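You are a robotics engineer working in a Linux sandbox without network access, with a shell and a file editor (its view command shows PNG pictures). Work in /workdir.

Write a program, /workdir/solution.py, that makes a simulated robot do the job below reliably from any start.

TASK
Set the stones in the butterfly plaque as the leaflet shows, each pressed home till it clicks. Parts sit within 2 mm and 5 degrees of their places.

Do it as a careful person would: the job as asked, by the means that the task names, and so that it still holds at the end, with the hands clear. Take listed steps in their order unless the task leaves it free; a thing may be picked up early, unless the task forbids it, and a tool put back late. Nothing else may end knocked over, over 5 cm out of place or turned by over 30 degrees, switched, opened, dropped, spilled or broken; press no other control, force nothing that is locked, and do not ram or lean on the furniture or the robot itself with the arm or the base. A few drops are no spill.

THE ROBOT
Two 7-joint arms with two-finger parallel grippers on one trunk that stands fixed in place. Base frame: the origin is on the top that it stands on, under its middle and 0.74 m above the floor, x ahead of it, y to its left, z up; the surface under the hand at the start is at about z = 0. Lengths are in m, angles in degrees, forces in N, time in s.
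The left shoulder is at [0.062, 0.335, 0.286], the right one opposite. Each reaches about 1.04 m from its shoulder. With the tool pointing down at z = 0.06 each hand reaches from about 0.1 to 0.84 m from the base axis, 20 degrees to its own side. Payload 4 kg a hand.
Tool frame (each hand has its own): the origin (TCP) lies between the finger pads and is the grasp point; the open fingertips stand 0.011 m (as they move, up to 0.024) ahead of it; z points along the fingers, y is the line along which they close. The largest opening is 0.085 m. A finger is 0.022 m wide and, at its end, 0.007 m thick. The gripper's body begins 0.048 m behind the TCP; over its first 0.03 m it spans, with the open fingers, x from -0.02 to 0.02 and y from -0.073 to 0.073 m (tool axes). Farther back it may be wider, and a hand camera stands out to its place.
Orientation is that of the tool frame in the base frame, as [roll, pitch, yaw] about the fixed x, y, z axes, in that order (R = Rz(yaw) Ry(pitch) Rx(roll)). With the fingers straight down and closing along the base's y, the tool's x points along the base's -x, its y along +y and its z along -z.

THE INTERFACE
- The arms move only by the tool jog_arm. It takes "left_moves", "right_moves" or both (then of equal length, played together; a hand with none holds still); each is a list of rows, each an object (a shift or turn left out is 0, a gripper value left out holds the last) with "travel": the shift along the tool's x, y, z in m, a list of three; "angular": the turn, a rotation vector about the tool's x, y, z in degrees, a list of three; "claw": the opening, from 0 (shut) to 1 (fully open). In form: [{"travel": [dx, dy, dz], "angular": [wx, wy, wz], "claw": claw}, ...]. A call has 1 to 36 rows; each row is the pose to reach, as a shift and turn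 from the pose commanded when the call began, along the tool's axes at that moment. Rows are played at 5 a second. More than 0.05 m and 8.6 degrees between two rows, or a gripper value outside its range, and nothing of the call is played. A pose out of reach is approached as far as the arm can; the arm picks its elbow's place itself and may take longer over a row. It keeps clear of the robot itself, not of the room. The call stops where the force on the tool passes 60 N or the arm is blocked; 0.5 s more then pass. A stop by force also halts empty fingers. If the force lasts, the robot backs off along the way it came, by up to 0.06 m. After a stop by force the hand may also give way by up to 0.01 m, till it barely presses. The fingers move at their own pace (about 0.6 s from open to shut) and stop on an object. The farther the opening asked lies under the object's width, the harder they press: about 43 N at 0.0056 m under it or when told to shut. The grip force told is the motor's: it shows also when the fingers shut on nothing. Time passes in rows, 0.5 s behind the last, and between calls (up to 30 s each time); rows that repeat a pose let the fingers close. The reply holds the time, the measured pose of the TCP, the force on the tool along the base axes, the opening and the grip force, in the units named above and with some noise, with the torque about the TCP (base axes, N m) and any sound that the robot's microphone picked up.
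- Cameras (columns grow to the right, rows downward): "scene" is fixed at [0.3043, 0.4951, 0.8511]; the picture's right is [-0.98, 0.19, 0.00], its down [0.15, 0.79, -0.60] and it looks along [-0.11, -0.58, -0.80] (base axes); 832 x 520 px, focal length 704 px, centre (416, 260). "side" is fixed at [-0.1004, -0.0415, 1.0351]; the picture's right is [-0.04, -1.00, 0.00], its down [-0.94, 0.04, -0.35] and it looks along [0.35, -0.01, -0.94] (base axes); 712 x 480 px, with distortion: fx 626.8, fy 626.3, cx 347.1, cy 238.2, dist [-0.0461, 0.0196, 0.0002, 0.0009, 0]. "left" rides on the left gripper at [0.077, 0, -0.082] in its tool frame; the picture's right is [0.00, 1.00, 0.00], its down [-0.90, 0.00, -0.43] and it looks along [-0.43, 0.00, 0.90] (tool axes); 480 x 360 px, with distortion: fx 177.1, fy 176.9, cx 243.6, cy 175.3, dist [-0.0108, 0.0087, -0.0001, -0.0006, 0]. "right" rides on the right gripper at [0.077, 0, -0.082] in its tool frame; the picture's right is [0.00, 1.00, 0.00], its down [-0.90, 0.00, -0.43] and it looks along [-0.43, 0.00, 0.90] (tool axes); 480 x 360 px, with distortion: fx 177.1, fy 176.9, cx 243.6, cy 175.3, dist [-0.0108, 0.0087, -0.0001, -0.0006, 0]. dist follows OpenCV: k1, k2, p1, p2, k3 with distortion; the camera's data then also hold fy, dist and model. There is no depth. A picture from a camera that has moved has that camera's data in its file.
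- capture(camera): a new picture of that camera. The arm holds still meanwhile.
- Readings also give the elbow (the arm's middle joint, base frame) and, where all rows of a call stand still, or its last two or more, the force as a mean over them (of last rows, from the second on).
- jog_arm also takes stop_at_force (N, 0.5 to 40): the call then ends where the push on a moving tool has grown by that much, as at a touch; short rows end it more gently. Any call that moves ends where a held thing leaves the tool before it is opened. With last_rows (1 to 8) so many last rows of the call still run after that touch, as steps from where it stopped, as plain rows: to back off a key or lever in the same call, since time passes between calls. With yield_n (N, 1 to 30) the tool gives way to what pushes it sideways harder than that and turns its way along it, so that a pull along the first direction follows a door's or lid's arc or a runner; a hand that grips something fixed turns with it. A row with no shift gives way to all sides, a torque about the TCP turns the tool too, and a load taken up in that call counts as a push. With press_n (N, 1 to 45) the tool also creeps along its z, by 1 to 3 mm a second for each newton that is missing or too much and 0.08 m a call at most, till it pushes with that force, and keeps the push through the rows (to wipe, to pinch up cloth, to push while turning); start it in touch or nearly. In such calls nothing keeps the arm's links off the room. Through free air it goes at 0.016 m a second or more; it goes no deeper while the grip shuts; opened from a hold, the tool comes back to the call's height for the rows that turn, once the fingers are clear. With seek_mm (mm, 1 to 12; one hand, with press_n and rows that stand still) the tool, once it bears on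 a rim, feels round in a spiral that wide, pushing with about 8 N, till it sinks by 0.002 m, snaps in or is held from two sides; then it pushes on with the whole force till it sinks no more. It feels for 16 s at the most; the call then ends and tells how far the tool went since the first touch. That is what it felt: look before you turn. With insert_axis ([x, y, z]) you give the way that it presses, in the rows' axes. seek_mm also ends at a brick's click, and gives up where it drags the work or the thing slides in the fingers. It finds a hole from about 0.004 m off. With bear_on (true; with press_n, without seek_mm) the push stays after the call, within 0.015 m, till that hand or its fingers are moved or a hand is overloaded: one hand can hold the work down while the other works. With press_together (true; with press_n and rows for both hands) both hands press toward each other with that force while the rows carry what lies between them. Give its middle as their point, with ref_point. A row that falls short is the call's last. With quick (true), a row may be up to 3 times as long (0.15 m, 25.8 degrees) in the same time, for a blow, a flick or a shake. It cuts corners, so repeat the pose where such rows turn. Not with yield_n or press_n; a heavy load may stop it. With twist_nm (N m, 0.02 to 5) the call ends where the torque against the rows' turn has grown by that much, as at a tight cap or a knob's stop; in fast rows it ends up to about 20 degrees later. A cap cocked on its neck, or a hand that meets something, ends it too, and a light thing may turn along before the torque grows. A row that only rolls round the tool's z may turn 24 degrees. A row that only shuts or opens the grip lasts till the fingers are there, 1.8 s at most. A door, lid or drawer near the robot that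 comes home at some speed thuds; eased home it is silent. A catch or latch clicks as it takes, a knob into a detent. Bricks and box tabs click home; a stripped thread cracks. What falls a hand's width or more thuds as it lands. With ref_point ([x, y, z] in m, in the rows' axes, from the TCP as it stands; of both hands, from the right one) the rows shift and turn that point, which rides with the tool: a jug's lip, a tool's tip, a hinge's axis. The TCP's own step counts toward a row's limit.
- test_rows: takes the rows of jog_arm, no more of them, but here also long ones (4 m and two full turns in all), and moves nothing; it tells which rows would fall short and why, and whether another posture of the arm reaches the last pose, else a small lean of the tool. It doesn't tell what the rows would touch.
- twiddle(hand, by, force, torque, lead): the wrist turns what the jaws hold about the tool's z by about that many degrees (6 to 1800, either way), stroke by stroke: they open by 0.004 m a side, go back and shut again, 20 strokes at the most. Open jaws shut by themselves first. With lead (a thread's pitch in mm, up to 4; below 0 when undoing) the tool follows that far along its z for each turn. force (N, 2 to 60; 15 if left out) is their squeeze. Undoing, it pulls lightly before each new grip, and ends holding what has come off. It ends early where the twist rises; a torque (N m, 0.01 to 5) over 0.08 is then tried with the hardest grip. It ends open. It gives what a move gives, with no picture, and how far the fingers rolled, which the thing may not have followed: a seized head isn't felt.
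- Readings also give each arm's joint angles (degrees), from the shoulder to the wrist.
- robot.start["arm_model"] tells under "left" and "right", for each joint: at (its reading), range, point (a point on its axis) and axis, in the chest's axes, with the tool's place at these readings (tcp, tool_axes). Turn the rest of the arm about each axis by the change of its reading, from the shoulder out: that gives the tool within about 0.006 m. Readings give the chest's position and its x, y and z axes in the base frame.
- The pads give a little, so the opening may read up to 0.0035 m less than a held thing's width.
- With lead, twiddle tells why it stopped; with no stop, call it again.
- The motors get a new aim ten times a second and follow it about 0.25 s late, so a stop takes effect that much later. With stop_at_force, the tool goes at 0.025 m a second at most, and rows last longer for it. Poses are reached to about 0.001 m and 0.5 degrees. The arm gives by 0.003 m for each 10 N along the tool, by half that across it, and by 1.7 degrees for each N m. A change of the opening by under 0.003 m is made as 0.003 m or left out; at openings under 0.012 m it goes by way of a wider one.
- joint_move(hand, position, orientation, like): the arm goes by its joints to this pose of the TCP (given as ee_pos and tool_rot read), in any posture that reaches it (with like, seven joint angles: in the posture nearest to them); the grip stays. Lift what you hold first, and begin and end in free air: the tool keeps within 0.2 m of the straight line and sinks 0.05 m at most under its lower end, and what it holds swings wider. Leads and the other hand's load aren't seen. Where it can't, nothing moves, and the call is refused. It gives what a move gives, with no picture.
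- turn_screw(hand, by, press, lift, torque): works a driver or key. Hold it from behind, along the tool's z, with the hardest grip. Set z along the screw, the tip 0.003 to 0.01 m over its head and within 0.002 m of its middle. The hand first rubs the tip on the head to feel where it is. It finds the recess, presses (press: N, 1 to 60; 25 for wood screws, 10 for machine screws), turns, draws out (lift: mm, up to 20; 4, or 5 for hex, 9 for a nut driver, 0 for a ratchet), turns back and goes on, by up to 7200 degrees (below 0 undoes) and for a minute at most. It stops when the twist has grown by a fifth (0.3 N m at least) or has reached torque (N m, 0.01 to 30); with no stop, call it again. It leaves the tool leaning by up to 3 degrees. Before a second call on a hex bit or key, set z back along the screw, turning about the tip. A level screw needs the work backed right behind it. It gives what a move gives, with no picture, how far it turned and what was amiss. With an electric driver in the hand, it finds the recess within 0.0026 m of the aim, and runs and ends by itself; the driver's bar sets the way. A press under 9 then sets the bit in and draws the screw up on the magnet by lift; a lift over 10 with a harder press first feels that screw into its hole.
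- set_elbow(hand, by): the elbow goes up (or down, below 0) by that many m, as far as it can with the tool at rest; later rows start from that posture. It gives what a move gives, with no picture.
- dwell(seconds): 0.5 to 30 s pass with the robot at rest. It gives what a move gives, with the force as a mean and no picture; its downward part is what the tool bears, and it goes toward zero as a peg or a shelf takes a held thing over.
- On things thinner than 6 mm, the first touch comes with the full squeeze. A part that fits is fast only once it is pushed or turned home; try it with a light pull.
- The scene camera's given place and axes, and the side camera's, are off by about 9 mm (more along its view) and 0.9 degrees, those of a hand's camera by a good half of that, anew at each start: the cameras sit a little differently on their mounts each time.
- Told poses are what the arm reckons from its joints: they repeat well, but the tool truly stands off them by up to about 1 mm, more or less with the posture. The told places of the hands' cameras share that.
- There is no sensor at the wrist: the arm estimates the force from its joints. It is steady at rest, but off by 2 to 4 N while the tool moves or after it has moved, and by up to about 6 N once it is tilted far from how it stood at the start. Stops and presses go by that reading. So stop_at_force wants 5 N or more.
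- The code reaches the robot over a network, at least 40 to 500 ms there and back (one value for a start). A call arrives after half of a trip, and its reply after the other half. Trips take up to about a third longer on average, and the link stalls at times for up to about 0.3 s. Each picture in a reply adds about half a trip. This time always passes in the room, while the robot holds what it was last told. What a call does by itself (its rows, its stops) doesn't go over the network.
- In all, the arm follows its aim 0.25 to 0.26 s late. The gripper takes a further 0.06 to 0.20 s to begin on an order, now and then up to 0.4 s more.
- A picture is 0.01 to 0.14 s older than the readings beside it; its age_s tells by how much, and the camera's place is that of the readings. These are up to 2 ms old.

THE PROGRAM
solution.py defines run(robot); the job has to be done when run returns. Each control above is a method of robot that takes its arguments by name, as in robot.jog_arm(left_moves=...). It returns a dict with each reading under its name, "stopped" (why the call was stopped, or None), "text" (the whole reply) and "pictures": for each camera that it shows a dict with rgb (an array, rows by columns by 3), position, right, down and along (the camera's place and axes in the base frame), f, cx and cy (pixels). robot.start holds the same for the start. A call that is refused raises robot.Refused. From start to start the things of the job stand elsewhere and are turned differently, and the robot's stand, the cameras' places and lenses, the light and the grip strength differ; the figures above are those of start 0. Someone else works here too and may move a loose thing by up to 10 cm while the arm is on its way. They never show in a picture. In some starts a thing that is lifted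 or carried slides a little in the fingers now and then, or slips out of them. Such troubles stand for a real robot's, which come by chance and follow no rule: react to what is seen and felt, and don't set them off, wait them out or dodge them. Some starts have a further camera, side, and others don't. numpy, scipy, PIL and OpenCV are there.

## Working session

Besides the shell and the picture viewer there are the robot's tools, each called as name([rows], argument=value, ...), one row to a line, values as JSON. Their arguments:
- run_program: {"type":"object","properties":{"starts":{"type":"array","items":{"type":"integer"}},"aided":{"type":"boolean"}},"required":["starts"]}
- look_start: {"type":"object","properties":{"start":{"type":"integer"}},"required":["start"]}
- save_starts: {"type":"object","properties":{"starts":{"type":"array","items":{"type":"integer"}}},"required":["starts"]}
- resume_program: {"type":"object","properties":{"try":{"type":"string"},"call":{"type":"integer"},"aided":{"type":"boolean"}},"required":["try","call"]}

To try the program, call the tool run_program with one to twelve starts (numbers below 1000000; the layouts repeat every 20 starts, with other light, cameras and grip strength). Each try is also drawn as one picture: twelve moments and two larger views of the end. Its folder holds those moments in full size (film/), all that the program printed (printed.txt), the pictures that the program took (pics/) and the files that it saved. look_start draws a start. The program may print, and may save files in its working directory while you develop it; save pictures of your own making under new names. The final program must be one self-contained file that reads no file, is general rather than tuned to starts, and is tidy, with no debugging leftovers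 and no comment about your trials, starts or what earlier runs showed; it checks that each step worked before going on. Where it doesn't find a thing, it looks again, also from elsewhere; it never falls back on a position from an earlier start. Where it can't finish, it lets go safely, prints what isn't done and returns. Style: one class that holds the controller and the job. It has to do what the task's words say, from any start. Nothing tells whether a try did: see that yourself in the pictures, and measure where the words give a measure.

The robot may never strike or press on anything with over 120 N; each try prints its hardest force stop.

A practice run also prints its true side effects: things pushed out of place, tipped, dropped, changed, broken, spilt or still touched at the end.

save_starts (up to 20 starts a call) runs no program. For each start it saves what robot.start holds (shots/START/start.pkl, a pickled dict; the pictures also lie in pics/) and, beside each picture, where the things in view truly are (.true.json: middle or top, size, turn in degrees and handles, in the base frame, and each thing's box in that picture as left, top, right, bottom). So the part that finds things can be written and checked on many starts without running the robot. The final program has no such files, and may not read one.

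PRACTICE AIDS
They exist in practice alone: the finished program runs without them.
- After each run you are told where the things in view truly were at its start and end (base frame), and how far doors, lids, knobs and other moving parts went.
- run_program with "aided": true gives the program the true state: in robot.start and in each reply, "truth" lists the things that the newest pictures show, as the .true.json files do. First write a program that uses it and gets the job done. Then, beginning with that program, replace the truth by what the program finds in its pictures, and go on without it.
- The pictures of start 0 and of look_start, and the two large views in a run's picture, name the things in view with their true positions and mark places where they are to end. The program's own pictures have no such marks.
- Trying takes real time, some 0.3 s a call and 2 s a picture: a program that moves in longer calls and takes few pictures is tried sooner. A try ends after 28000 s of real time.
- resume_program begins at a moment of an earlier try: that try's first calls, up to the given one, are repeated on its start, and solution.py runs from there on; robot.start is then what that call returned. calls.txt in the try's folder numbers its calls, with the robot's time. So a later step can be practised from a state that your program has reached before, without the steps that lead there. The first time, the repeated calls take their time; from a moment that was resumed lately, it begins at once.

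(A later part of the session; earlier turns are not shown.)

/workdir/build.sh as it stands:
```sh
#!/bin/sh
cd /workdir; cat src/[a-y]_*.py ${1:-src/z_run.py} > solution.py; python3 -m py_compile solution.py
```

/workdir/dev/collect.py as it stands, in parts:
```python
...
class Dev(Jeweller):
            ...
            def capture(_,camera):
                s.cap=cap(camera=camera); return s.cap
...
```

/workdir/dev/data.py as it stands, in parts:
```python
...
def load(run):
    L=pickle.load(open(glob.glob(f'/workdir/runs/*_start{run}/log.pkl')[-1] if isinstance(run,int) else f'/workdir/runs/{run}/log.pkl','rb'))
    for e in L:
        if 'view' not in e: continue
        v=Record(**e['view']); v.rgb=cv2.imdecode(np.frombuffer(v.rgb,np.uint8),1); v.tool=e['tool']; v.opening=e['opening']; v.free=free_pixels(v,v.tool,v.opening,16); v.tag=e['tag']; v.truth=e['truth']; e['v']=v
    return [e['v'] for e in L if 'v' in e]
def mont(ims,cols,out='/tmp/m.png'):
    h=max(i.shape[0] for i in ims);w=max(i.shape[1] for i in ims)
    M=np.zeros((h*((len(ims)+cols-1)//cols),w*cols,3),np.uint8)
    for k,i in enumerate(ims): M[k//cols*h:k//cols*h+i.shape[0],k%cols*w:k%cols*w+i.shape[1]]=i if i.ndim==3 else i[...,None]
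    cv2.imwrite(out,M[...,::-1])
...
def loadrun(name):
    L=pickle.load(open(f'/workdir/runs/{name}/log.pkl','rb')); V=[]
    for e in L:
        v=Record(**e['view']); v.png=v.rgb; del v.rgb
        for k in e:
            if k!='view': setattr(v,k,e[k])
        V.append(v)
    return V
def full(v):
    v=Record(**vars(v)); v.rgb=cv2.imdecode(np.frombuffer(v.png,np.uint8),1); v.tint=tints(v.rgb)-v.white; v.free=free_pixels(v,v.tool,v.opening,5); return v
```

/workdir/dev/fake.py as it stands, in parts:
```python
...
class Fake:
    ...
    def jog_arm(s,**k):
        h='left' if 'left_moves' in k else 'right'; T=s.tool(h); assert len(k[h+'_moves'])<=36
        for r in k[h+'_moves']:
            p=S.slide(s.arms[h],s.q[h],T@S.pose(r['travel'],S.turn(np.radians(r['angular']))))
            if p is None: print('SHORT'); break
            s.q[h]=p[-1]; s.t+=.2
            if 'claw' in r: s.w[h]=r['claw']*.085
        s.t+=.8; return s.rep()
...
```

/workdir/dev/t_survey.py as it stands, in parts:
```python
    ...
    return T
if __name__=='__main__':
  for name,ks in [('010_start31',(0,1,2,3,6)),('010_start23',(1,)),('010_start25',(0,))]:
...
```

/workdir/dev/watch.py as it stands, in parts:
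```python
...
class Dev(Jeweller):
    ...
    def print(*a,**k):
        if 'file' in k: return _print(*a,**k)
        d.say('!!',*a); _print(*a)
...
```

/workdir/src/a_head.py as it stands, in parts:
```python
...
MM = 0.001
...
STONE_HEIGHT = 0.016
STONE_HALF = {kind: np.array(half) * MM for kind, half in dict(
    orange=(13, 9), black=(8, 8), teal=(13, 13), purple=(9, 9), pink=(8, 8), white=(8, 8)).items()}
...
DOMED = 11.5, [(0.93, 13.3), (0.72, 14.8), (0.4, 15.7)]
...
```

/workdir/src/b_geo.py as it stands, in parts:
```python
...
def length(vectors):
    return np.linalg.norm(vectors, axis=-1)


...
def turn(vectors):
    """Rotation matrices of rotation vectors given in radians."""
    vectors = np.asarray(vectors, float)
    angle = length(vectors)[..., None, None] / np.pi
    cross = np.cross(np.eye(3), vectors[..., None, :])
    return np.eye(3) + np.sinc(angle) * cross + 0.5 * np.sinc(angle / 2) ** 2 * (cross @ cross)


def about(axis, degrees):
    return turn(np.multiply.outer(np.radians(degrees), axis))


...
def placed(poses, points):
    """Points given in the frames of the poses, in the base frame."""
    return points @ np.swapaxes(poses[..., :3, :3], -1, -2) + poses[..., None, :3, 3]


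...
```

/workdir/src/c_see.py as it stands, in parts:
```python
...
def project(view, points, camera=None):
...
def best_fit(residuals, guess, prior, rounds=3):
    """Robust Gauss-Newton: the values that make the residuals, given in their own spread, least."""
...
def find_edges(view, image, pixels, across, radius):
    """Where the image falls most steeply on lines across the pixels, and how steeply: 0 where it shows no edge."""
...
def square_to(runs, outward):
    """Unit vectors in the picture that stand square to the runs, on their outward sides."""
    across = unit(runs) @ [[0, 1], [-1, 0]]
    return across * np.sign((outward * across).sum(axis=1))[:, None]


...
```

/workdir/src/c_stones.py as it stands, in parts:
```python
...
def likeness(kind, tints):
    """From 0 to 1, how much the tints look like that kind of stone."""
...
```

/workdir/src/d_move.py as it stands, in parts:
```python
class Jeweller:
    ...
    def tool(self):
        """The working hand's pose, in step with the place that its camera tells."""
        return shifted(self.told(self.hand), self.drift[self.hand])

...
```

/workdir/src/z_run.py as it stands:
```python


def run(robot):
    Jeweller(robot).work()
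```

run_program(starts=[51,55,56,57,58,59,64,67], aided=true)

```text
start 51: the program ran to its end; ended at 793 s after 460 calls; force stops 0; side effects: none; picture: runs/015_start51/film.png
truly, at the start (base frame, m): black round stone middle [0.233, 0.297, 0.018], turned 89.0 degrees; orange oval stone middle [0.219, 0.214, 0.018], turned 23.0 degrees; orange oval stone middle [0.347, -0.217, 0.018], turned -37.0 degrees; teal round stone middle [0.279, 0.272, 0.018], turned -85.0 degrees; pink round stone middle [0.326, 0.209, 0.018], turned -63.0 degrees; purple square stone middle [0.343, 0.249, 0.018], turned 30.0 degrees; white round stone middle [0.284, 0.22, 0.018], turned -85.0 degrees; teal round stone middle [0.286, -0.131, 0.018], turned -177.0 degrees; pink round stone middle [0.335, -0.137, 0.018], turned -77.0 degrees; purple square stone middle [0.237, -0.241, 0.011], turned 17.0 degrees; white round stone middle [0.229, -0.17, 0.018], turned 23.0 degrees; butterfly plaque leaflet middle [0.543, 0.046, 0.133], turned -85.0 degrees; butterfly plaque middle [0.281, 0.03, 0.027], turned -90.0 degrees; stone board middle [0.275, -0.169, 0.005], turned -89.0 degrees; setting block middle [0.28, 0.03, 0.015], turned -90.0 degrees; stone board middle [0.281, 0.246, 0.005], turned -85.0 degrees
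truly, at the end (base frame, m): black round stone middle [0.33, 0.03, 0.034], turned 98.0 degrees; orange oval stone middle [0.244, 0.029, 0.034], turned 90.0 degrees; orange oval stone middle [0.29, 0.03, 0.034], turned -90.0 degrees; teal round stone middle [0.307, 0.072, 0.034], turned -163.0 degrees; pink round stone middle [0.331, 0.106, 0.034], turned -85.0 degrees; purple square stone middle [0.257, 0.065, 0.034], turned 0.0 degrees; white round stone middle [0.228, -0.027, 0.034], turned -51.0 degrees; teal round stone middle [0.307, -0.012, 0.034], turned -156.0 degrees; pink round stone middle [0.332, -0.046, 0.034], turned -7.0 degrees; purple square stone middle [0.257, -0.007, 0.034], turned 0.0 degrees; white round stone middle [0.227, 0.085, 0.034], turned 16.0 degrees
All the stones are set.

start 55: the program ran to its end; ended at 1124 s after 610 calls; force stops 0; side effects: none; picture: runs/015_start55/film.png
truly, at the start (base frame, m): black round stone middle [0.281, 0.219, 0.008], turned 71.0 degrees; orange oval stone middle [0.261, 0.342, 0.018], turned 92.0 degrees; orange oval stone middle [0.337, -0.122, 0.018], turned -38.0 degrees; teal round stone middle [0.359, 0.301, 0.013], turned -82.0 degrees; pink round stone middle [0.314, 0.218, 0.008], turned 13.0 degrees; purple square stone middle [0.197, 0.316, 0.018], turned -130.0 degrees; white round stone middle [0.202, 0.214, 0.008], turned 178.0 degrees; teal round stone middle [0.255, -0.098, 0.018], turned 140.0 degrees; pink round stone middle [0.294, -0.231, 0.008], turned -171.0 degrees; purple square stone middle [0.209, -0.056, 0.013], turned -51.0 degrees; white round stone middle [0.391, -0.176, 0.008], turned 91.0 degrees; butterfly plaque leaflet middle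 [0.537, 0.051, 0.133], turned -94.0 degrees; stone board middle [0.27, 0.285, 0.005], turned -90.0 degrees; stone board middle [0.27, -0.125, 0.005], turned -90.0 degrees; butterfly plaque middle [0.281, 0.08, 0.027], turned -90.0 degrees; setting block middle [0.28, 0.08, 0.015], turned -90.0 degrees
truly, at the end (base frame, m): black round stone middle [0.33, 0.081, 0.034], turned 144.0 degrees; orange oval stone middle [0.244, 0.08, 0.034], turned 89.0 degrees; orange oval stone middle [0.29, 0.08, 0.034], turned -89.0 degrees; teal round stone middle [0.307, 0.039, 0.034], turned -9.0 degrees; pink round stone middle [0.331, 0.157, 0.034], turned -12.0 degrees; purple square stone middle [0.257, 0.044, 0.034], turned -90.0 degrees; white round stone middle [0.227, 0.024, 0.034], turned -157.0 degrees; teal round stone middle [0.307, 0.123, 0.034], turned -135.0 degrees; pink round stone middle [0.332, 0.005, 0.034], turned -10.0 degrees; purple square stone middle [0.257, 0.116, 0.034], turned 0.0 degrees; white round stone middle [0.227, 0.136, 0.034], turned 176.0 degrees
All the stones are set.

start 56: the program ran to its end; ended at 1126 s after 621 calls; force stops 0; side effects: none; picture: runs/015_start56/film.png
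truly, at the start (base frame, m): black round stone middle [0.212, 0.177, 0.018], turned 156.0 degrees; orange oval stone middle [0.158, 0.14, 0.018], turned 139.0 degrees; orange oval stone middle [0.149, -0.172, 0.018], turned 32.0 degrees; teal round stone middle [0.227, 0.212, 0.018], turned -91.0 degrees; pink round stone middle [0.119, 0.246, 0.008], turned -11.0 degrees; purple square stone middle [0.248, 0.134, 0.018], turned 86.0 degrees; white round stone middle [0.32, 0.261, 0.008], turned 141.0 degrees; teal round stone middle [0.225, -0.22, 0.018], turned -106.0 degrees; pink round stone middle [0.333, -0.171, 0.008], turned 94.0 degrees; purple square stone middle [0.282, -0.217, 0.018], turned 26.0 degrees; white round stone middle [0.167, -0.272, 0.018], turned 96.0 degrees; butterfly plaque leaflet middle [0.476, 0.034, 0.133], turned -101.0 degrees; stone board middle [0.226, 0.186, 0.005], turned -91.0 degrees; stone board middle [0.218, -0.221, 0.005], turned -87.0 degrees; butterfly plaque middle [0.231, -0.02, 0.027], turned -90.0 degrees; setting block middle [0.23, -0.02, 0.015], turned -90.0 degrees
truly, at the end (base frame, m): black round stone middle [0.279, -0.02, 0.034], turned 171.0 degrees; orange oval stone middle [0.239, -0.02, 0.034], turned 95.0 degrees; orange oval stone middle [0.193, -0.02, 0.034], turned 90.0 degrees; teal round stone middle [0.256, 0.022, 0.034], turned -80.0 degrees; pink round stone middle [0.28, 0.056, 0.034], turned -130.0 degrees; purple square stone middle [0.206, -0.056, 0.034], turned 90.0 degrees; white round stone middle [0.176, 0.036, 0.034], turned -123.0 degrees; teal round stone middle [0.256, -0.062, 0.034], turned -128.0 degrees; pink round stone middle [0.28, -0.096, 0.034], turned 2.0 degrees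; purple square stone middle [0.206, 0.016, 0.034], turned -1.0 degrees; white round stone middle [0.176, -0.076, 0.034], turned 154.0 degrees
All the stones are set.

start 57: the program ran to its end; ended at 1046 s after 632 calls; force stops 0; side effects: none; picture: runs/015_start57/film.png
truly, at the start (base frame, m): black round stone middle [0.398, 0.247, 0.018], turned -177.0 degrees; orange oval stone middle [0.227, 0.246, 0.012], turned 46.0 degrees; orange oval stone middle [0.256, -0.085, 0.018], turned 78.0 degrees; teal round stone middle [0.35, 0.317, 0.018], turned -175.0 degrees; pink round stone middle [0.272, 0.311, 0.018], turned -90.0 degrees; purple square stone middle [0.276, 0.342, 0.018], turned 4.0 degrees; white round stone middle [0.334, 0.205, 0.008], turned 146.0 degrees; teal round stone middle [0.32, -0.099, 0.018], turned -90.0 degrees; pink round stone middle [0.411, -0.073, 0.008], turned -115.0 degrees; purple square stone middle [0.262, -0.16, 0.018], turned 113.0 degrees; white round stone middle [0.399, -0.145, 0.018], turned -137.0 degrees; stone board middle [0.32, 0.285, 0.005], turned -90.0 degrees; butterfly plaque leaflet middle [0.608, 0.111, 0.133], turned -92.0 degrees; stone board middle [0.32, -0.125, 0.005], turned -90.0 degrees; butterfly plaque middle [0.331, 0.08, 0.027], turned -90.0 degrees; setting block middle [0.33, 0.08, 0.015], turned -90.0 degrees
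truly, at the end (base frame, m): black round stone middle [0.38, 0.079, 0.034], turned -146.0 degrees; orange oval stone middle [0.34, 0.079, 0.034], turned 91.0 degrees; orange oval stone middle [0.294, 0.08, 0.034], turned 90.0 degrees; teal round stone middle [0.357, 0.037, 0.034], turned -164.0 degrees; pink round stone middle [0.381, 0.003, 0.034], turned -71.0 degrees; purple square stone middle [0.307, 0.043, 0.034], turned 0.0 degrees; white round stone middle [0.277, 0.024, 0.034], turned 104.0 degrees; teal round stone middle [0.357, 0.121, 0.034], turned -138.0 degrees; pink round stone middle [0.381, 0.155, 0.034], turned -78.0 degrees; purple square stone middle [0.307, 0.115, 0.034], turned 90.0 degrees; white round stone middle [0.277, 0.136, 0.034], turned -140.0 degrees
Step 1: the right hand did not arrive
Trying another way: the right hand did not arrive
All the stones are set.

start 58: the program ran to its end; ended at 1233 s after 639 calls; force stops 0; side effects: none; picture: runs/015_start58/film.png
truly, at the start (base frame, m): black round stone middle [0.367, 0.073, 0.008], turned 94.0 degrees; orange oval stone middle [0.34, 0.017, 0.011], turned 82.0 degrees; orange oval stone middle [0.188, -0.285, 0.009], turned 113.0 degrees; teal round stone middle [0.213, 0.151, 0.013], turned -100.0 degrees; pink round stone middle [0.352, 0.152, 0.008], turned 41.0 degrees; purple square stone middle [0.285, 0.105, 0.018], turned -15.0 degrees; white round stone middle [0.25, 0.019, 0.008], turned 35.0 degrees; teal round stone middle [0.306, -0.319, 0.018], turned 27.0 degrees; pink round stone middle [0.173, -0.382, 0.008], turned 114.0 degrees; purple square stone middle [0.255, -0.372, 0.018], turned -89.0 degrees; white round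 stone middle [0.251, -0.292, 0.008], turned 122.0 degrees; butterfly plaque leaflet middle [0.551, -0.199, 0.133], turned -88.0 degrees; headscarf middle [0.438, -0.618, 0.026], its own corners [[0.517, -0.563, 0.005], [0.484, -0.639, 0.012], [0.394, -0.757, 0.003], [0.361, -0.57, 0.001]], 26% lying open; stone board middle [0.268, -0.358, 0.005], turned -66.0 degrees; butterfly plaque middle [0.281, -0.12, 0.027], turned -90.0 degrees; setting block middle [0.28, -0.12, 0.015], turned -90.0 degrees
truly, at the end (base frame, m): black round stone middle [0.33, -0.121, 0.034], turned -142.0 degrees; orange oval stone middle [0.244, -0.121, 0.034], turned -89.0 degrees; orange oval stone middle [0.29, -0.121, 0.034], turned 90.0 degrees; teal round stone middle [0.307, -0.163, 0.034], turned -84.0 degrees; pink round stone middle [0.331, -0.045, 0.034], turned 41.0 degrees; purple square stone middle [0.257, -0.085, 0.034], turned 0.0 degrees; white round stone middle [0.227, -0.177, 0.034], turned 64.0 degrees; teal round stone middle [0.307, -0.079, 0.034], turned -23.0 degrees; pink round stone middle [0.331, -0.197, 0.034], turned -101.0 degrees; purple square stone middle [0.257, -0.157, 0.034], turned -89.0 degrees; white round stone middle [0.227, -0.065, 0.034], turned 139.0 degrees
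All the stones are set.

start 59: the program ran to its end; ended at 1381 s after 675 calls; force stops 0; side effects: none; picture: runs/015_start59/film.png
truly, at the start (base frame, m): black round stone middle [0.197, 0.136, 0.008], turned 92.0 degrees; orange oval stone middle [0.222, 0.083, 0.009], turned -76.0 degrees; orange oval stone middle [0.392, -0.199, 0.008], turned 82.0 degrees; teal round stone middle [0.413, 0.167, 0.014], turned 116.0 degrees; pink round stone middle [0.269, 0.184, 0.018], turned 71.0 degrees; purple square stone middle [0.295, 0.058, 0.008], turned 25.0 degrees; white round stone middle [0.29, 0.115, 0.018], turned -173.0 degrees; teal round stone middle [0.27, -0.31, 0.018], turned -108.0 degrees; pink round stone middle [0.303, -0.238, 0.018], turned 117.0 degrees; purple square stone middle [0.386, -0.343, 0.013], turned -32.0 degrees; white round stone middle [0.232, -0.269, 0.008], turned 104.0 degrees; butterfly plaque leaflet middle [0.586, -0.019, 0.133], turned -87.0 degrees; stone board middle [0.32, -0.275, 0.005], turned -90.0 degrees; butterfly plaque middle [0.331, -0.07, 0.027], turned -90.0 degrees; stone board middle [0.322, 0.136, 0.005], turned -95.0 degrees; setting block middle [0.33, -0.07, 0.015], turned -90.0 degrees
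truly, at the end (base frame, m): black round stone middle [0.381, -0.07, 0.034], turned 70.0 degrees; orange oval stone middle [0.295, -0.07, 0.034], turned -91.0 degrees; orange oval stone middle [0.341, -0.07, 0.034], turned 91.0 degrees; teal round stone middle [0.358, -0.112, 0.034], turned 101.0 degrees; pink round stone middle [0.382, -0.146, 0.034], turned 62.0 degrees; purple square stone middle [0.308, -0.034, 0.034], turned 90.0 degrees; white round stone middle [0.278, -0.126, 0.034], turned -161.0 degrees; teal round stone middle [0.358, -0.028, 0.034], turned -137.0 degrees; pink round stone middle [0.382, 0.006, 0.034], turned 151.0 degrees; purple square stone middle [0.308, -0.106, 0.034], turned 0.0 degrees; white round stone middle [0.278, -0.014, 0.034], turned 111.0 degrees
All the stones are set.

start 64: the program ran to its end; ended at 1256 s after 744 calls; force stops 0; side effects: none; picture: runs/015_start64/film.png
truly, at the start (base frame, m): black round stone middle [0.349, 0.158, 0.008], turned 162.0 degrees; orange oval stone middle [0.369, 0.271, 0.018], turned 71.0 degrees; orange oval stone middle [0.206, -0.146, 0.008], turned -28.0 degrees; teal round stone middle [0.32, 0.261, 0.018], turned -90.0 degrees; pink round stone middle [0.299, 0.193, 0.018], turned -126.0 degrees; purple square stone middle [0.417, 0.219, 0.009], turned -52.0 degrees; white round stone middle [0.26, 0.158, 0.008], turned 98.0 degrees; teal round stone middle [0.309, -0.241, 0.013], turned 106.0 degrees; pink round stone middle [0.321, -0.101, 0.008], turned -7.0 degrees; purple square stone middle [0.396, -0.185, 0.018], turned -54.0 degrees; white round stone middle [0.25, -0.12, 0.018], turned 97.0 degrees; butterfly plaque leaflet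 middle [0.597, -0.012, 0.133], turned -87.0 degrees; stone board middle [0.32, 0.235, 0.005], turned -90.0 degrees; stone board middle [0.32, -0.175, 0.005], turned -90.0 degrees; butterfly plaque middle [0.331, 0.03, 0.027], turned -90.0 degrees; setting block middle [0.33, 0.03, 0.015], turned -90.0 degrees
truly, at the end (base frame, m): black round stone middle [0.38, 0.029, 0.034], turned -62.0 degrees; orange oval stone middle [0.294, 0.029, 0.034], turned 90.0 degrees; orange oval stone middle [0.34, 0.029, 0.034], turned -91.0 degrees; teal round stone middle [0.357, 0.071, 0.034], turned -141.0 degrees; pink round stone middle [0.38, -0.047, 0.034], turned -74.0 degrees; purple square stone middle [0.306, -0.007, 0.034], turned 0.0 degrees; white round stone middle [0.276, -0.027, 0.034], turned -161.0 degrees; teal round stone middle [0.356, -0.013, 0.034], turned 132.0 degrees; pink round stone middle [0.381, 0.105, 0.034], turned -114.0 degrees; purple square stone middle [0.307, 0.065, 0.034], turned -90.0 degrees; white round stone middle [0.277, 0.085, 0.034], turned 85.0 degrees
All the stones are set.

start 67: the program ran to its end; ended at 1160 s after 649 calls; force stops 0; side effects: none; picture: runs/015_start67/film.png
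truly, at the start (base frame, m): black round stone middle [0.272, 0.214, 0.008], turned -174.0 degrees; orange oval stone middle [0.259, 0.087, 0.018], turned 4.0 degrees; orange oval stone middle [0.229, -0.262, 0.011], turned -9.0 degrees; teal round stone middle [0.279, 0.16, 0.018], turned -105.0 degrees; pink round stone middle [0.211, 0.172, 0.008], turned -137.0 degrees; purple square stone middle [0.395, 0.11, 0.018], turned 75.0 degrees; white round stone middle [0.353, 0.098, 0.018], turned -164.0 degrees; teal round stone middle [0.409, -0.278, 0.013], turned 100.0 degrees; pink round stone middle [0.433, -0.191, 0.008], turned 132.0 degrees; purple square stone middle [0.215, -0.314, 0.009], turned 0.0 degrees; white round stone middle [0.321, -0.289, 0.018], turned 37.0 degrees; stone board middle [0.32, -0.275, 0.005], turned -90.0 degrees; butterfly plaque leaflet middle [0.578, 0.041, 0.133], turned -97.0 degrees; stone board middle [0.319, 0.143, 0.005], turned -82.0 degrees; headscarf middle [0.488, -0.568, 0.026], its own corners [[0.567, -0.513, 0.005], [0.534, -0.589, 0.012], [0.444, -0.707, 0.003], [0.41, -0.52, 0.001]], 26% lying open; butterfly plaque middle [0.331, -0.07, 0.027], turned -90.0 degrees
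truly, at the end (base frame, m): black round stone middle [0.38, -0.071, 0.034], turned 152.0 degrees; orange oval stone middle [0.294, -0.071, 0.034], turned 89.0 degrees; orange oval stone middle [0.34, -0.071, 0.034], turned 89.0 degrees; teal round stone middle [0.357, -0.113, 0.034], turned -103.0 degrees; pink round stone middle [0.381, -0.147, 0.034], turned -120.0 degrees; purple square stone middle [0.307, -0.107, 0.034], turned 90.0 degrees; white round stone middle [0.277, -0.127, 0.034], turned -161.0 degrees; teal round stone middle [0.357, -0.029, 0.034], turned 172.0 degrees; pink round stone middle [0.381, 0.005, 0.034], turned -148.0 degrees; purple square stone middle [0.307, -0.035, 0.034], turned -90.0 degrees; white round stone middle [0.277, -0.015, 0.034], turned 101.0 degrees
All the stones are set.
```

```bash
cd /workdir && sed -n '4,32p' runs/015_start56/log.txt | cut -c1-175; echo; grep -h "orange.* tw \|aim.*ora" runs/01[245]_*/log.txt | grep -o "tw [-0-9.]*\|dyaw.*\|aim" | tr '\n' ' ' | sed 's/tw /\n/g; s/dyaw//g' | awk '{printf "%s | ", $0}' | cut -c1-2500
```

```text
  89  197.5 measure orange pics 23-29 left [158.1 140.1  18.2] tilt 0 score 0.46 lead 0.19 tw -2.1 TRUE ora err [0.1 0.1 0.2] tilt 0 dyaw -1.2
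  89  197.5 pick right head -132 lean 0 slope 0 alpha 0 w 18.0 gap 8 u 0.0 v 2.5 cost 0.50
  99  224.2   descend [ 0.1 -0.5  0.4] [ 0.4  0.1 -2.2] None
 101  226.7   located [ 1. -2.  0.] score 0.35 TRUE ora err [ 1.1 -1.9  0.2] tilt 0 dyaw -1.2 opening 18.0
 104  230.1   aim pic 31 head 180 seat moved [ 0.2 -2.8  0. ] share 0.99 n 186 TRUE ora err [ 0.6 -0.7  0.6] tilt 1 dyaw -7.2
 106  234.1   touch 2.8 [-0.2 -0.1] [ 0.5 -1.1  0. ]
 115  242.0   press False sank 0.1 36/0.0 41/0.0 48/-0.1 3/-0.1 [0.6 0.2 2.6]
 118  246.5   touch 4.5 [ 0.7 -0.6] [ 1.1  0.3 -1.2]
 121  250.9   touch 4.4 [ 0.4 -0. ] [-0.5  0.9 -1.5]
 124  255.4   touch 4.7 [-0.5 -0.3] [-3.1  1.9 -1.4]
 127  260.1   touch 2.7 [-0.2  0.7] [0.4 1.6 1.5]
 135  265.9    heard: snap
 136  267.9   press True sank 4.7 38/0.0 42/-0.2 37/-4.7 3/-4.7 [0.3 0.4 3.4]
 136  267.9   let go at [240.3 -21.7  54.5] lean 0 tilt 0 opening 18.0
 156  300.1 measure orange pics 32-38 right [ 148.8 -171.4   17.7] tilt 0 score 0.32 lead 0.17 tw 5.9 TRUE ora err [-0.2  0.6 -0.3] tilt 0 dyaw -0.8
 156  300.1 pick left head -59 lean 0 slope 0 alpha 0 w 18.0 gap 8 u 0.0 v 2.5 cost 0.38
 166  325.8   descend [ 0.1  0.8 -0.6] [ 1.5 -0.7 -0.5] None
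 168  328.1   located [0.7 0.3 0. ] score 0.45 TRUE ora err [ 0.4  1.  -0.3] tilt 0 dyaw -0.8 opening 18.0
 171  331.9   aim pic 40 head -0 seat moved [-0.5  1.2  0. ] share 0.99 n 178 TRUE ora err [-0.2  0.8 -0.1] tilt 0 dyaw -0.5
 173  335.8   touch 1.1 [ 0.4 -0.8] [ 0.8 -0.9 -0.1]
 178  339.1    heard: snap
 179  341.2   press True sank 1.3 17/-0.2 24/-0.3 28/-1.3 5/-1.3 [0.3 0.2 5.4]
 179  341.2   let go at [193.2 -19.   55.3] lean -0 tilt 0 opening 18.0
 195  373.5 measure black pics 41-44 left [211.8 178.   18. ] tilt 0 score 0.19 lead 0.12 TRUE bla err [-0.2  1.   0. ] tilt 0
 195  373.5 pick right head 164 lean 0 slope 0 alpha 0 w 16.0 gap 8 u 0.0 v 2.5 cost 0.37
 206  400.9   descend [-0.4 -0.5  0.3] [-0.2  0.1  0. ] None
 208  403.2   located [ 0.3 -1.7  0. ] score 0.10 TRUE bla err [ 0.1 -0.7  0. ] tilt 0 opening 15.5
 211  406.5   aim pic 46 head 180 seat moved [-0.3 -1.5  0.1] share 0.97 n 210 TRUE bla err [ 0.7 -1.   0.5] tilt 0
 213  410.4   touch 1.1 [-0.1  0. ] [-1.9  0.4 -0.4]

 | 0.2  -0.5  | 2.0  0.6 aim  1.0  | 7.1  -0.2 aim  -0.7  | 1.3  1.4 aim  0.9  | 0.4  0.9 aim  1.2  | 1.4  -0.5 aim  -1.4  | -1.5  -0.4 aim  -0.1  | -6.0  0.3 aim  0.9  | -2.4  -0.7 aim  -1.0  | -3.1  0.9  | 3.1  -0.3 aim  -0.7  | 4.5  -0.1  | 8.8  -0.9 aim  -0.9  | -7.0  1.3  | 8.4  -0.2 aim  0.0  | -6.2  -0.3 aim  0.2  | -0.5  0.2 aim  0.3  | 4.2  -0.4 aim  -0.7  | 0.7  0.9 aim  0.5  | 1.1  -0.2 aim  -0.4  | 2.3  0.3 aim  1.0  | -1.1  0.5 aim  1.1  | 4.8  -1.6 aim  -0.8  | 4.2  -1.0 aim  -1.0  | -1.8  -0.8 aim  -0.1  | -0.6  -0.6 aim  -0.8  | 1.0  1.2 aim  1.2  | 9.1  -1.0  | 3.1  0.2 aim  0.3  | 5.1  0.3  | 2.8  -0.2 aim  -0.2  | 0.0  0.9 aim  0.9  | -1.4  -1.6 aim  -1.0  | -0.8  0.4  | -3.3  -0.2  | -2.9  0.1 aim  -0.2  | 2.7  0.2  | -3.8  0.7 aim  -0.4  | -4.3  -0.6 aim  0.0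  | 0.6  0.8 aim  0.2  | 1.8  0.5 aim  0.2  | -1.3  -1.1 aim  -1.5  | 8.9  1.5 aim  1.9  | -2.1  -1.2 aim  -7.2  | 5.9  -0.8 aim  -0.5  | -0.8  -0.9  | 3.0  -1.5 aim  -1.3  | -3.0  -0.1 aim  -0.5  | -2.0  0.3 aim  0.6  | 0.1  0.0 aim  0.0  | 1.7  -1.0 aim  -1.1  | -3.9  0.7 aim  1.0  | -3.4  0.7 aim  0.6  | 0.3  -0.1 aim  11.0  | 4.7  -1.1 aim  -0.1  | -5.9  0.1 aim  0.2  | -1.1  -0.0 aim  0.7  | 
```

```bash
cd /workdir && grep -B5 -A22 "aim.*ora.*dyaw 11" runs/01[245]_*/log.txt | cut -d/ -f2- | sed 's/log.txt//' | cut -c5-175 | head -40; echo; grep -h "aim pic.*pur" runs/01[245]_*/log.txt | grep -o "tilt.*" | tr '\n' '|' | sed 's/tilt //g; s/dyaw //g'; echo; grep -h "aim pic" runs/01[245]_*/log.txt | grep -o "tilt [0-9]*" | sort | uniq -c
```

```text
start64/- 153  281.6   let go at [338.3  29.3  54.4] lean 0 tilt 0 opening 18.0
start64/- 172  315.3 measure orange pics 40-46 left [367.  271.2  18. ] tilt 0 score 0.65 lead 0.30 tw 0.3 TRUE ora err [-2.   0.2  0. ] tilt 0 dyaw -0.1
start64/- 172  315.3 pick left head -19 lean 0 slope 0 alpha 0 w 18.0 gap 8 u 0.0 v 2.5 cost 0.09
start64/- 177  322.7   descend [-0.2 -0.   0.1] [-1.8  0.9  1.6] None
start64/- 179  325.0   located [ 1.3 -0.7  0. ] score 0.51 TRUE ora err [-0.7 -0.4  0. ] tilt 0 dyaw -0.1 opening 18.0
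start64/: 182  328.4   aim pic 48 head 0 seat moved [-0.5 -0.4 -0.1] share 1.00 n 178 TRUE ora err [-0.8 -0.7  0.3] tilt 0 dyaw 11.0
start64/- 184  331.8   touch 3.5 [-0.2 -0. ] [ 0.4 -0.9  1.8]
start64/- 187  336.1   touch 4.8 [0.5 0.5] [-1.6  0.3  3.5]
start64/- 190  340.8   touch 3.5 [ 1.1 -0.1] [0.6 0.4 1.2]
start64/- 193  345.0   touch 4.9 [-0.9  0.2] [-2.3 -0.3  0.9]
start64/- 196  349.2   touch 5.0 [-0.1 -0.4] [-1.1  1.5  2.5]
start64/- 199  353.8   touch 3.5 [-0.4 -0.3] [-0.1 -0.5  0.4]
start64/- 202  358.1   touch 4.8 [0.6 0.6] [0.  1.  0.7]
start64/- 205  362.6   touch 5.2 [-0.6  0.2] [0.3 1.1 0.4]
start64/- 208  366.7   touch 4.9 [ 0.2 -0.2] [-1.8 -0.1  2.8]
start64/- 211  371.0   touch 5.0 [ 0. -0.] [-1.   0.3  0.6]
start64/- 214  375.2   touch 4.7 [-0.2  0.1] [-1.2  0.   0.4]
start64/- 217  379.4   touch 4.9 [ 0.3 -0.2] [-1.   0.7  2.1]
start64/- 221  386.6   descend [-0.3  0.   0.2] [-2.3  0.4  0.9] None
start64/- 221  386.6   let go at [ 307.4 -170.9   40.6] lean 0 tilt 0 opening 18.0
start64/- 239  413.6 measure orange pics 49-55 left [ 307.5 -171.6   18. ] tilt 0 score 0.65 lead 0.31 tw 4.7 TRUE ora err [-1.5 -0.6  0. ] tilt 0 dyaw -1.1
start64/- 239  413.6 pick left head -40 lean 0 slope 0 alpha 0 w 18.0 gap 8 u 0.0 v 2.5 cost 0.32
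start64/- 244  420.9   descend [-0.2  0.4 -0.3] [-0.8 -0.5  0.4] None
start64/- 246  423.4   located [0.3 0.  0. ] score 0.55 TRUE ora err [-1.2 -0.6  0. ] tilt 0 dyaw -1.1 opening 18.0
start64/- 250  428.6   aim pic 57 head -0 seat moved [-0.5 -0.3 -0.1] share 1.00 n 178 TRUE ora err [-0.5 -0.2  0.2] tilt 0 dyaw -0.1
start64/- 252  432.2   touch 1.5 [ 0.  -0.1] [2.  0.2 0.7]
start64/- 258  436.0    heard: snap
start64/- 259  437.9   press True sank 1.3 23/-0.3 28/-0.4 33/-1.3 2/-1.3 [0.6 0.6 2.4]

0 0.1|0 0.3|0 -0.4|0 -0.1|0 -0.1|0 0.3|0 0.4|0 -0.2|0 -0.2|0 -0.6|1 0.8|1 -0.1|0 0.2|0 -0.1|0 -0.0|0 -0.9|0 -0.6|0 0.7|1 0.1|0 0.1|0 -0.5|0 0.2|1 -0.9|0 -0.2|0 -0.6|0 0.3|0 0.5|0 0.5|0 0.4|0 -0.2|0 0.3|0 -0.7|0 -0.1|0 0.1|0 -0.2|0 -0.1|0 -0.5|0 0.3|0 0.2|0 -0.7|1 -0.0|0 0.0|0 -0.1|0 0.0|0 0.2|1 0.2|0 -0.2|0 0.2|0 0.1|0 -0.0|0 0.2|0 -0.2|0 0.0|0 -0.3|0 -0.3|0 -0.2|
    216 tilt 0
     36 tilt 1
      2 tilt 180
```

```bash
cd /workdir && cat dev/data.py; cat > /tmp/v1.py <<'EOF'
exec(open('/workdir/dev/data.py').read())
ims=[]
for name,idx in (('015_start56',(30,31,39,40)),('015_start64',(47,48,56,57))):
    L=loadrun(name)
    for i in idx:
        v=full(L[i]); c=project(v,placed(L[i].tool,np.array([[0,0,.02]])))[0].astype(int)
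        ims.append(cv2.resize(v.rgb[c[1]-45:c[1]+35,c[0]-40:c[0]+40],None,fx=4,fy=4,interpolation=cv2.INTER_CUBIC))
im=np.vstack([np.hstack(ims[:4]),np.hstack(ims[4:])]); cv2.imwrite('/tmp/v1.png',im[...,::-1])
EOF
export OMP_NUM_THREADS=1; python3 /tmp/v1.py
```

```text
import sys,pickle,glob; sys.path.insert(0,'/workdir')
import numpy as np, cv2
exec(''.join(open(f).read() for f in sorted(glob.glob('/workdir/src/[a-y]_*.py'))))
np.set_printoptions(suppress=True,linewidth=170,precision=2)
def load(run):
    L=pickle.load(open(glob.glob(f'/workdir/runs/*_start{run}/log.pkl')[-1] if isinstance(run,int) else f'/workdir/runs/{run}/log.pkl','rb'))
    for e in L:
        if 'view' not in e: continue
        v=Record(**e['view']); v.rgb=cv2.imdecode(np.frombuffer(v.rgb,np.uint8),1); v.tool=e['tool']; v.opening=e['opening']; v.free=free_pixels(v,v.tool,v.opening,16); v.tag=e['tag']; v.truth=e['truth']; e['v']=v
    return [e['v'] for e in L if 'v' in e]
def mont(ims,cols,out='/tmp/m.png'):
    h=max(i.shape[0] for i in ims);w=max(i.shape[1] for i in ims)
    M=np.zeros((h*((len(ims)+cols-1)//cols),w*cols,3),np.uint8)
    for k,i in enumerate(ims): M[k//cols*h:k//cols*h+i.shape[0],k%cols*w:k%cols*w+i.shape[1]]=i if i.ndim==3 else i[...,None]
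    cv2.imwrite(out,M[...,::-1])
def crop(v,p,r=36,size=128):
    u=project(v,np.array(p,float)); A=np.array([[size/2/r,0,size/2-u[0]*size/2/r],[0,size/2/r,size/2-u[1]*size/2/r]])
    return cv2.warpAffine(v.rgb,A,(size,size),flags=cv2.INTER_CUBIC),A
def loadcal(r):
    V=load(r); C=pickle.load(open(f'/workdir/dev/cal{r}.pkl','rb'))
    for v in V: v.camera=mounted(v.told,C['M'][v.hand]); v.free=free_pixels(v,v.tool,v.opening,5)
    W={h:np.median([mat_tint(v,C['P']) for v in V if v.hand==h and v.tag[0]=='cal'],0) for h in HANDS}
    for v in V: v.tint=tints(v.rgb)-W[v.hand].astype(np.float32)
    C['TB']=[pose([*t['centre'][:2],0],about(Z,t['yaw']+90)) for t in {round(t['centre'][1],1):t for v in V for t in v.truth if t['name']=='stone board'}.values()]
    return V,C
def groups(V):
    G={}
    for v in V:
        if v.tag[0]=='stone': G.setdefault(str(v.tag[1]),[]).append(v)
    return [(g[0].tag[1],g) for g in G.values()]

def draw(v,f,size=160,r=.022,col=(255,255,0),centre=None):
    c=f.pose[:3,3] if centre is None else centre; eye=v.camera[:3,3]; a=unit(c-eye); ri=unit(np.cross(v.camera[:3,1],a)); ax=np.stack([ri,np.cross(a,ri),a],1)
    g=np.linspace(-r,r,size); P=c+g[None,:,None]*ax[:,0]+g[:,None,None]*ax[:,1]
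    im=cv2.remap(v.rgb,project(v,P).astype(np.float32),None,cv2.INTER_CUBIC); im=(255*(im/max(np.percentile(im,98),60)).clip(0,1)**.8).astype(np.uint8)
    m=MESHES[f.kind]; mid=placed(f.pose,m.middle); n=m.faces@f.pose[:3,:3].T; fr=(n*(eye-mid)).sum(-1)>0
    sh=(fr[0]!=fr[1])|(fr[0]&m.sharp); l=(mid[sh]-eye)@ax; u=(l[:,:2]/l[:,2:]*length(c-eye)/r+1)*(size-1)/2
    for p in u: cv2.circle(im,tuple(np.round(p*16).astype(int)),10,col,-1,cv2.LINE_AA,4)
    return im
def loadrun(name):
    L=pickle.load(open(f'/workdir/runs/{name}/log.pkl','rb')); V=[]
    for e in L:
        v=Record(**e['view']); v.png=v.rgb; del v.rgb
        for k in e:
            if k!='view': setattr(v,k,e[k])
        V.append(v)
    return V
def full(v):
    v=Record(**vars(v)); v.rgb=cv2.imdecode(np.frombuffer(v.png,np.uint8),1); v.tint=tints(v.rgb)-v.white; v.free=free_pixels(v,v.tool,v.opening,5); return v
```

View /tmp/v1.png

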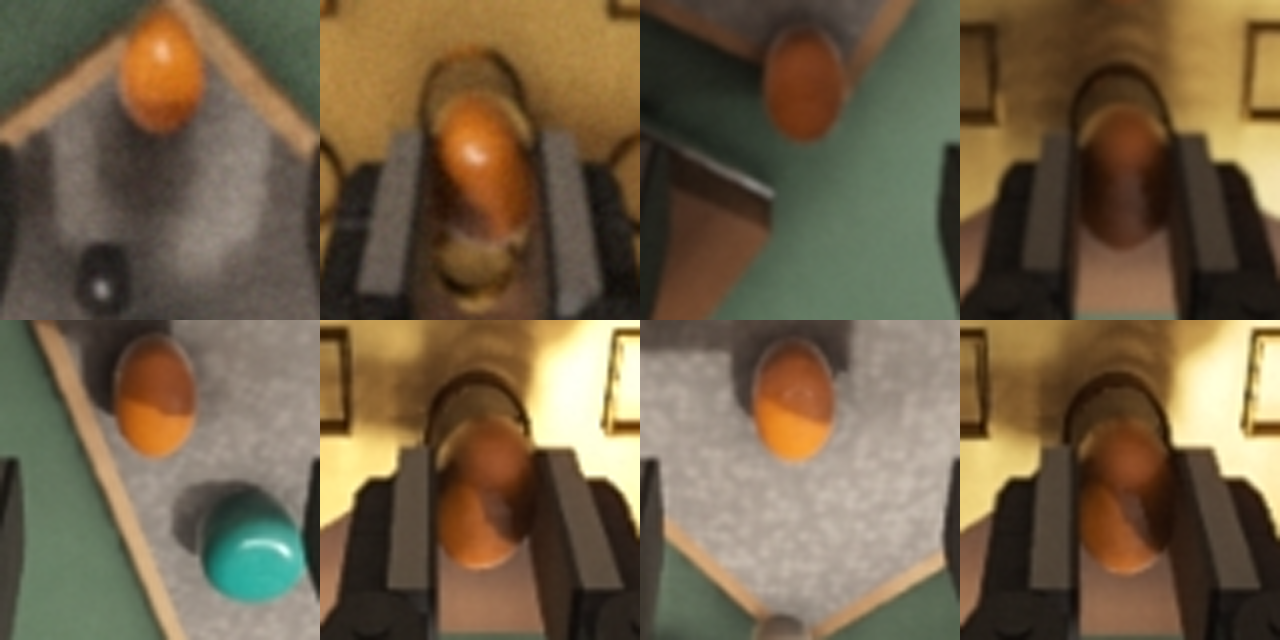

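```bash
cd /workdir && cat > dev/t_inhand.py <<'EOF'
exec(open('/workdir/dev/data.py').read())
import os
def ang(R): return np.degrees(np.arctan2(R[1,0],R[0,0]))
def cases():
    if os.path.exists('/tmp/inhand.pkl'): return pickle.load(open('/tmp/inhand.pkl','rb'))
    out=[]
    for d in sorted(glob.glob('/workdir/runs/01[0-9]_start*/log.pkl')):
        name=d.split('/')[-2]
        try: L=loadrun(name)
        except Exception as e: continue
        for i,v in enumerate(L):
            if getattr(v,'tag',[0])[0]=='aim' and v.held and v.held['kind']=='orange' and v.truth:
                P=v.tool@np.linalg.inv(v.held['grip']); t=min([t for t in v.truth if t['name'].startswith('orange')],key=lambda t:length(P[:3,3]-t['centre']))
                if length(P[:3,3]-t['centre'])<.01: out.append((name,i,v,P,-((ang(P)-t['yaw']+45)%90-45)))
    pickle.dump(out,open('/tmp/inhand.pkl','wb')); return out
def twist(stone,view,layer,radii=(4,2.5,1.5,1),thr=.25,dbg=None):
    share, height = np.array([(0.94, 0), (1, 0.8), (1, DOMED[0]), *DOMED[1]]).T
    ring = about(Z, np.arange(0, 360, 3))[..., 0] * [*STONE_HALF[stone.kind], 0]
    surface = (share[:, None, None] * ring + (height[:, None, None] * MM - STONE_HEIGHT / 2) * Z).reshape(-1, 3)
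    def shown(values,points): return project(view, placed(stone.pose, points @ turn(-values[0] * Z))) + values[1:3]
    img=layer(view)
    def edges_in():
        pixels = shown(values, surface)
        hull = cv2.convexHull(pixels.astype(np.float32), returnPoints=False)[:, 0]; hull = np.r_[hull, hull[0]]
        reach = np.r_[0, length(np.diff(pixels[hull], axis=0)).cumsum()]
        points = np.stack([np.interp(np.arange(reach[-1]), reach, part) for part in surface[hull].T], -1)
        pixels = shown(values, points)
        across = square_to(np.gradient(pixels, axis=0), pixels - pixels.mean(axis=0))
        pixels, steepness, seen = find_edges(view, img, pixels, across, radius)
        seen &= steepness > thr * np.median(steepness)
        return points[seen], pixels[seen], across[seen]
    def residuals(values): return (((shown(values,points) - pixels) * across).sum(axis=1) + values[3]) / (0.3 * radius)
    values=np.zeros(4)
    for radius in radii:
        points,pixels,across=edges_in(); values=best_fit(residuals,values,np.r_[0.2,3,3,.5])
    if dbg is not None: dbg.update(px=pixels,model=shown(values,points),values=values,good=np.mean(np.abs(residuals(values))<2))
    return np.degrees(values[0])
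f=lambda v:v.rgb.astype(np.float32)
layers=dict(logRG=lambda v:v.tint[...,0],RB=lambda v:f(v)[...,0]-f(v)[...,2],RG=lambda v:f(v)[...,0]-f(v)[...,1],R15G=lambda v:f(v)[...,0]-1.4*f(v)[...,1],
  like=lambda v:likeness('orange',v.tint),logRGB=lambda v:v.tint[...,0]-.3*v.tint[...,1])
if __name__=='__main__':
    C=cases(); T=np.array([c[4] for c in C]); print(len(C),'big',T[np.abs(T)>2.5])
    V=[full(c[2]) for c in C]
    for v in V: v.free[:]=1
    for n,l in layers.items():
        r=np.array([twist(Record(kind='orange',pose=c[3]),v,l) for c,v in zip(C,V)]); e=r-T
        print('%-7s mean %.1f sd %.1f p90 %.1f max %.1f'%(n,e.mean(),e.std(),np.percentile(np.abs(e),90),np.abs(e).max()),r[np.abs(T)>2.5])
EOF
export OMP_NUM_THREADS=1; python3 dev/t_inhand.py
```

```text
52 big [ -6.3  -3.9   7.2 -11. ]
logRG   mean -3.7 sd 8.8 p90 15.6 max 22.5 [-14.64  -0.04   3.04 -24.96]
RB      mean -0.4 sd 6.7 p90 12.9 max 17.6 [ -5.88 -16.9    6.97  -9.55]
RG      mean 0.2 sd 5.9 p90 9.1 max 16.1 [ -5.46 -19.08   0.73 -10.18]
R15G    mean -6.1 sd 8.3 p90 17.2 max 18.4 [-14.27  -8.84  -4.39 -28.54]
like    mean -5.9 sd 10.7 p90 17.3 max 19.6 [-15.29  13.58  19.54 -13.07]
logRGB  mean -4.3 sd 8.2 p90 15.0 max 21.8 [-14.21   2.25   0.44 -24.52]
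```

```bash
cd /workdir && cat > /tmp/v2.py <<'EOF'
exec(open('/workdir/dev/t_inhand.py').read().split("if __name__")[0])
C=cases(); ims=[]
for c in C[::2][:24]:
    v=full(c[2]); v.free[:]=1; d={}; r=twist(Record(kind='orange',pose=c[3]),v,layers['logRG'],dbg=d)
    u=project(v,c[3][:3,3]).astype(int); o=u-[18,26]
    a=v.rgb[o[1]:o[1]+52,o[0]:o[0]+36].astype(float); a=(255*(a/np.percentile(a,95)).clip(0,1)**.7).astype(np.uint8)
    a=cv2.resize(a,None,fx=4,fy=4,interpolation=cv2.INTER_CUBIC)
    for p in d['px']: cv2.circle(a,tuple(np.round(((p-o)*4+1.5)*16).astype(int)),12,(0,255,255),-1,cv2.LINE_AA,4)
    cv2.putText(a,'%.0f/%.0f'%(r,c[4]),(2,14),0,.5,(255,255,255)); ims.append(a)
mont(ims,8,'/tmp/v2.png')
EOF
python3 /tmp/v2.py
```

```text
(no output)
```

View /tmp/v2.png

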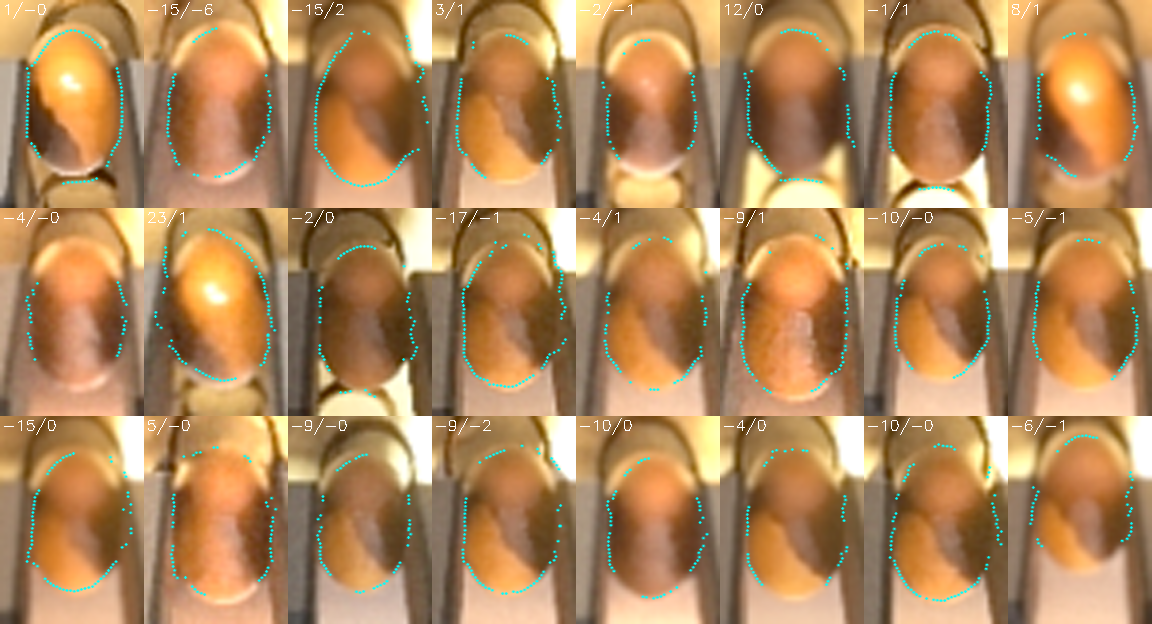

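```bash
cd /workdir && sed -n '175,185p' runs/015_start64/calls.txt | cut -c1-200; ls runs/015_start64; echo; for s in 010_start25 010_start31 010_start23; do grep -A4 "aim pic.*ora" runs/$s/log.txt | cut -c12-150 | head -12; done; grep -h -A1 "aim pic.*ora" runs/01[245]_*/log.txt | grep -o "touch [-0-9.]*" | cut -c7- | sort -n | tr '\n' ' '
```

```text
175 318.6 s capture
176 320.4 s jog_arm
177 322.7 s jog_arm
178 323.9 s jog_arm
179 325.0 s jog_arm
180 327.2 s jog_arm
181 328.4 s jog_arm
182 328.4 s capture
183 329.6 s jog_arm
184 331.8 s jog_arm
185 332.9 s jog_arm
calls.txt
film
film.png
log.pkl
log.txt
pics
printed.txt
solution.py

   aim pic 27 head -0 seat moved [-1.  -0.8  0. ] share 0.97 n 130 in hand [0. 0. 0.] score 0.09 TRUE ora err [ 0.5 -0.8  0.5] tilt 0 dyaw 
   touch 1.9 [ 0.3 -0.5] [-0.6 -0.2  0.9]
    heard: snap
   press True 6/-0.1 13/-0.1 18/-0.2 26/-0.3 30/-0.2 36/-1.4 4/-1.4 [-2.8  0.8  3.6]
   let go at [291.  -70.3  55.6] lean 0 tilt 0 opening 17.9

   aim pic 37 head 0 seat moved [-0.6  1.1  0. ] share 1.00 n 181 in hand [-0. -0. -0.] score 0.13 TRUE ora err [-1.5  0.5 -0.1] tilt 0 dya
   touch 2.5 [-1.1  0.1] [-0.6 -0.3 -0.4]
    heard: snap
   press True 4/-0.1 10/-0.1 10/-2.5 3/-2.5 [-1.6  2.3  2.6]
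   let go at [242.2 -70.2  56.4] lean -0 tilt 0 opening 17.9
   aim pic 27 head 180 seat moved [ 0.4 -1.   0. ] share 0.99 n 180 in hand [0. 0. 0.] score 0.06 TRUE ora err [ 2.3 -0.7  0.4] tilt 0 dyaw
   touch 1.7 [-0.   0.1] [-0.3 -0.3  1.1]
    heard: snap
   press True 6/0.0 12/-0.1 18/-0.2 24/-0.2 29/-0.3 34/-1.4 4/-1.3 [-0.7  0.3  4.1]
   let go at [290.8  29.4  56.4] lean -0 tilt 0 opening 18.1

   aim pic 33 head 0 seat moved [-2.6  1.1 -0. ] share 1.00 n 177 in hand [-0.7 -0.   0. ] score 0.12 TRUE ora err [1.4 0.8 0.8] tilt 0 dya
   touch 1.9 [ 0.2 -0.1] [1.3 0.9 1.3]
    heard: snap
   press True 5/-0.1 12/-0.1 16/-0.2 23/-0.3 27/-0.3 34/-0.4 37/-1.6 6/-1.6 [0.3 0.3 5.8]
   let go at [243.8  30.8  56.4] lean 0 tilt 0 opening 18.1
   aim pic 100 head -180 seat moved [ 0.1  1.9 -0.3] share 0.99 n 181 in hand [ 0.8 -0.   0. ] score 0.14 TRUE ora err [ 2.2  0.9 -0.1] til
   touch 1.3 [ 0.7 -0.5] [0.5 0.8 2.2]
    heard: snap
   press True 7/-0.1 14/-0.2 19/-0.2 27/-0.3 32/-0.4 36/-1.4 4/-1.3 [0.1 1.3 3.8]
   let go at [241.   29.9  55.5] lean 0 tilt 0 opening 18.0
0.5 0.6 0.7 0.8 0.8 0.8 0.9 1.0 1.0 1.1 1.1 1.1 1.2 1.2 1.2 1.3 1.3 1.4 1.4 1.4 1.5 1.5 1.5 1.5 1.5 1.5 1.5 1.7 1.7 1.7 1.7 1.8 1.9 1.9 1.9 2.0 2.0 2.4 2.7 2.8 2.8 3.5 5.1 5.1 5.3 
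```

```bash
cd /workdir && cat > dev/e8.py <<'EOF'

def run(robot):
    def yaw():
        r=robot.capture(camera='left'); T=r['truth']; T=T.get('things',T) if isinstance(T,dict) else T
        p=np.array(rep['left_ee_pos']); t=min([t for t in T if t['name'].startswith('orange')],key=lambda t:length(p-t['centre']))
        return 'stone yaw %.1f tool %.1f op %.2f'%(t['yaw'],rep['left_tool_rot'][2],rep['left_opening']*1e3),np.round((np.array(t['centre'])-p)*1e3,1),t.get('tilt')
    rep=robot.start; print(yaw())
    rep=robot.jog_arm(left_moves=[dict(claw=0)]); print('closed',yaw())
    for k in range(2):
        rep=robot.jog_arm(left_moves=[dict(travel=[0,0,-.026])]+[dict(travel=[0,0,-.035])]*2); print('lifted',yaw())
EOF
./build.sh dev/e8.py
```

```text
(no output)
```

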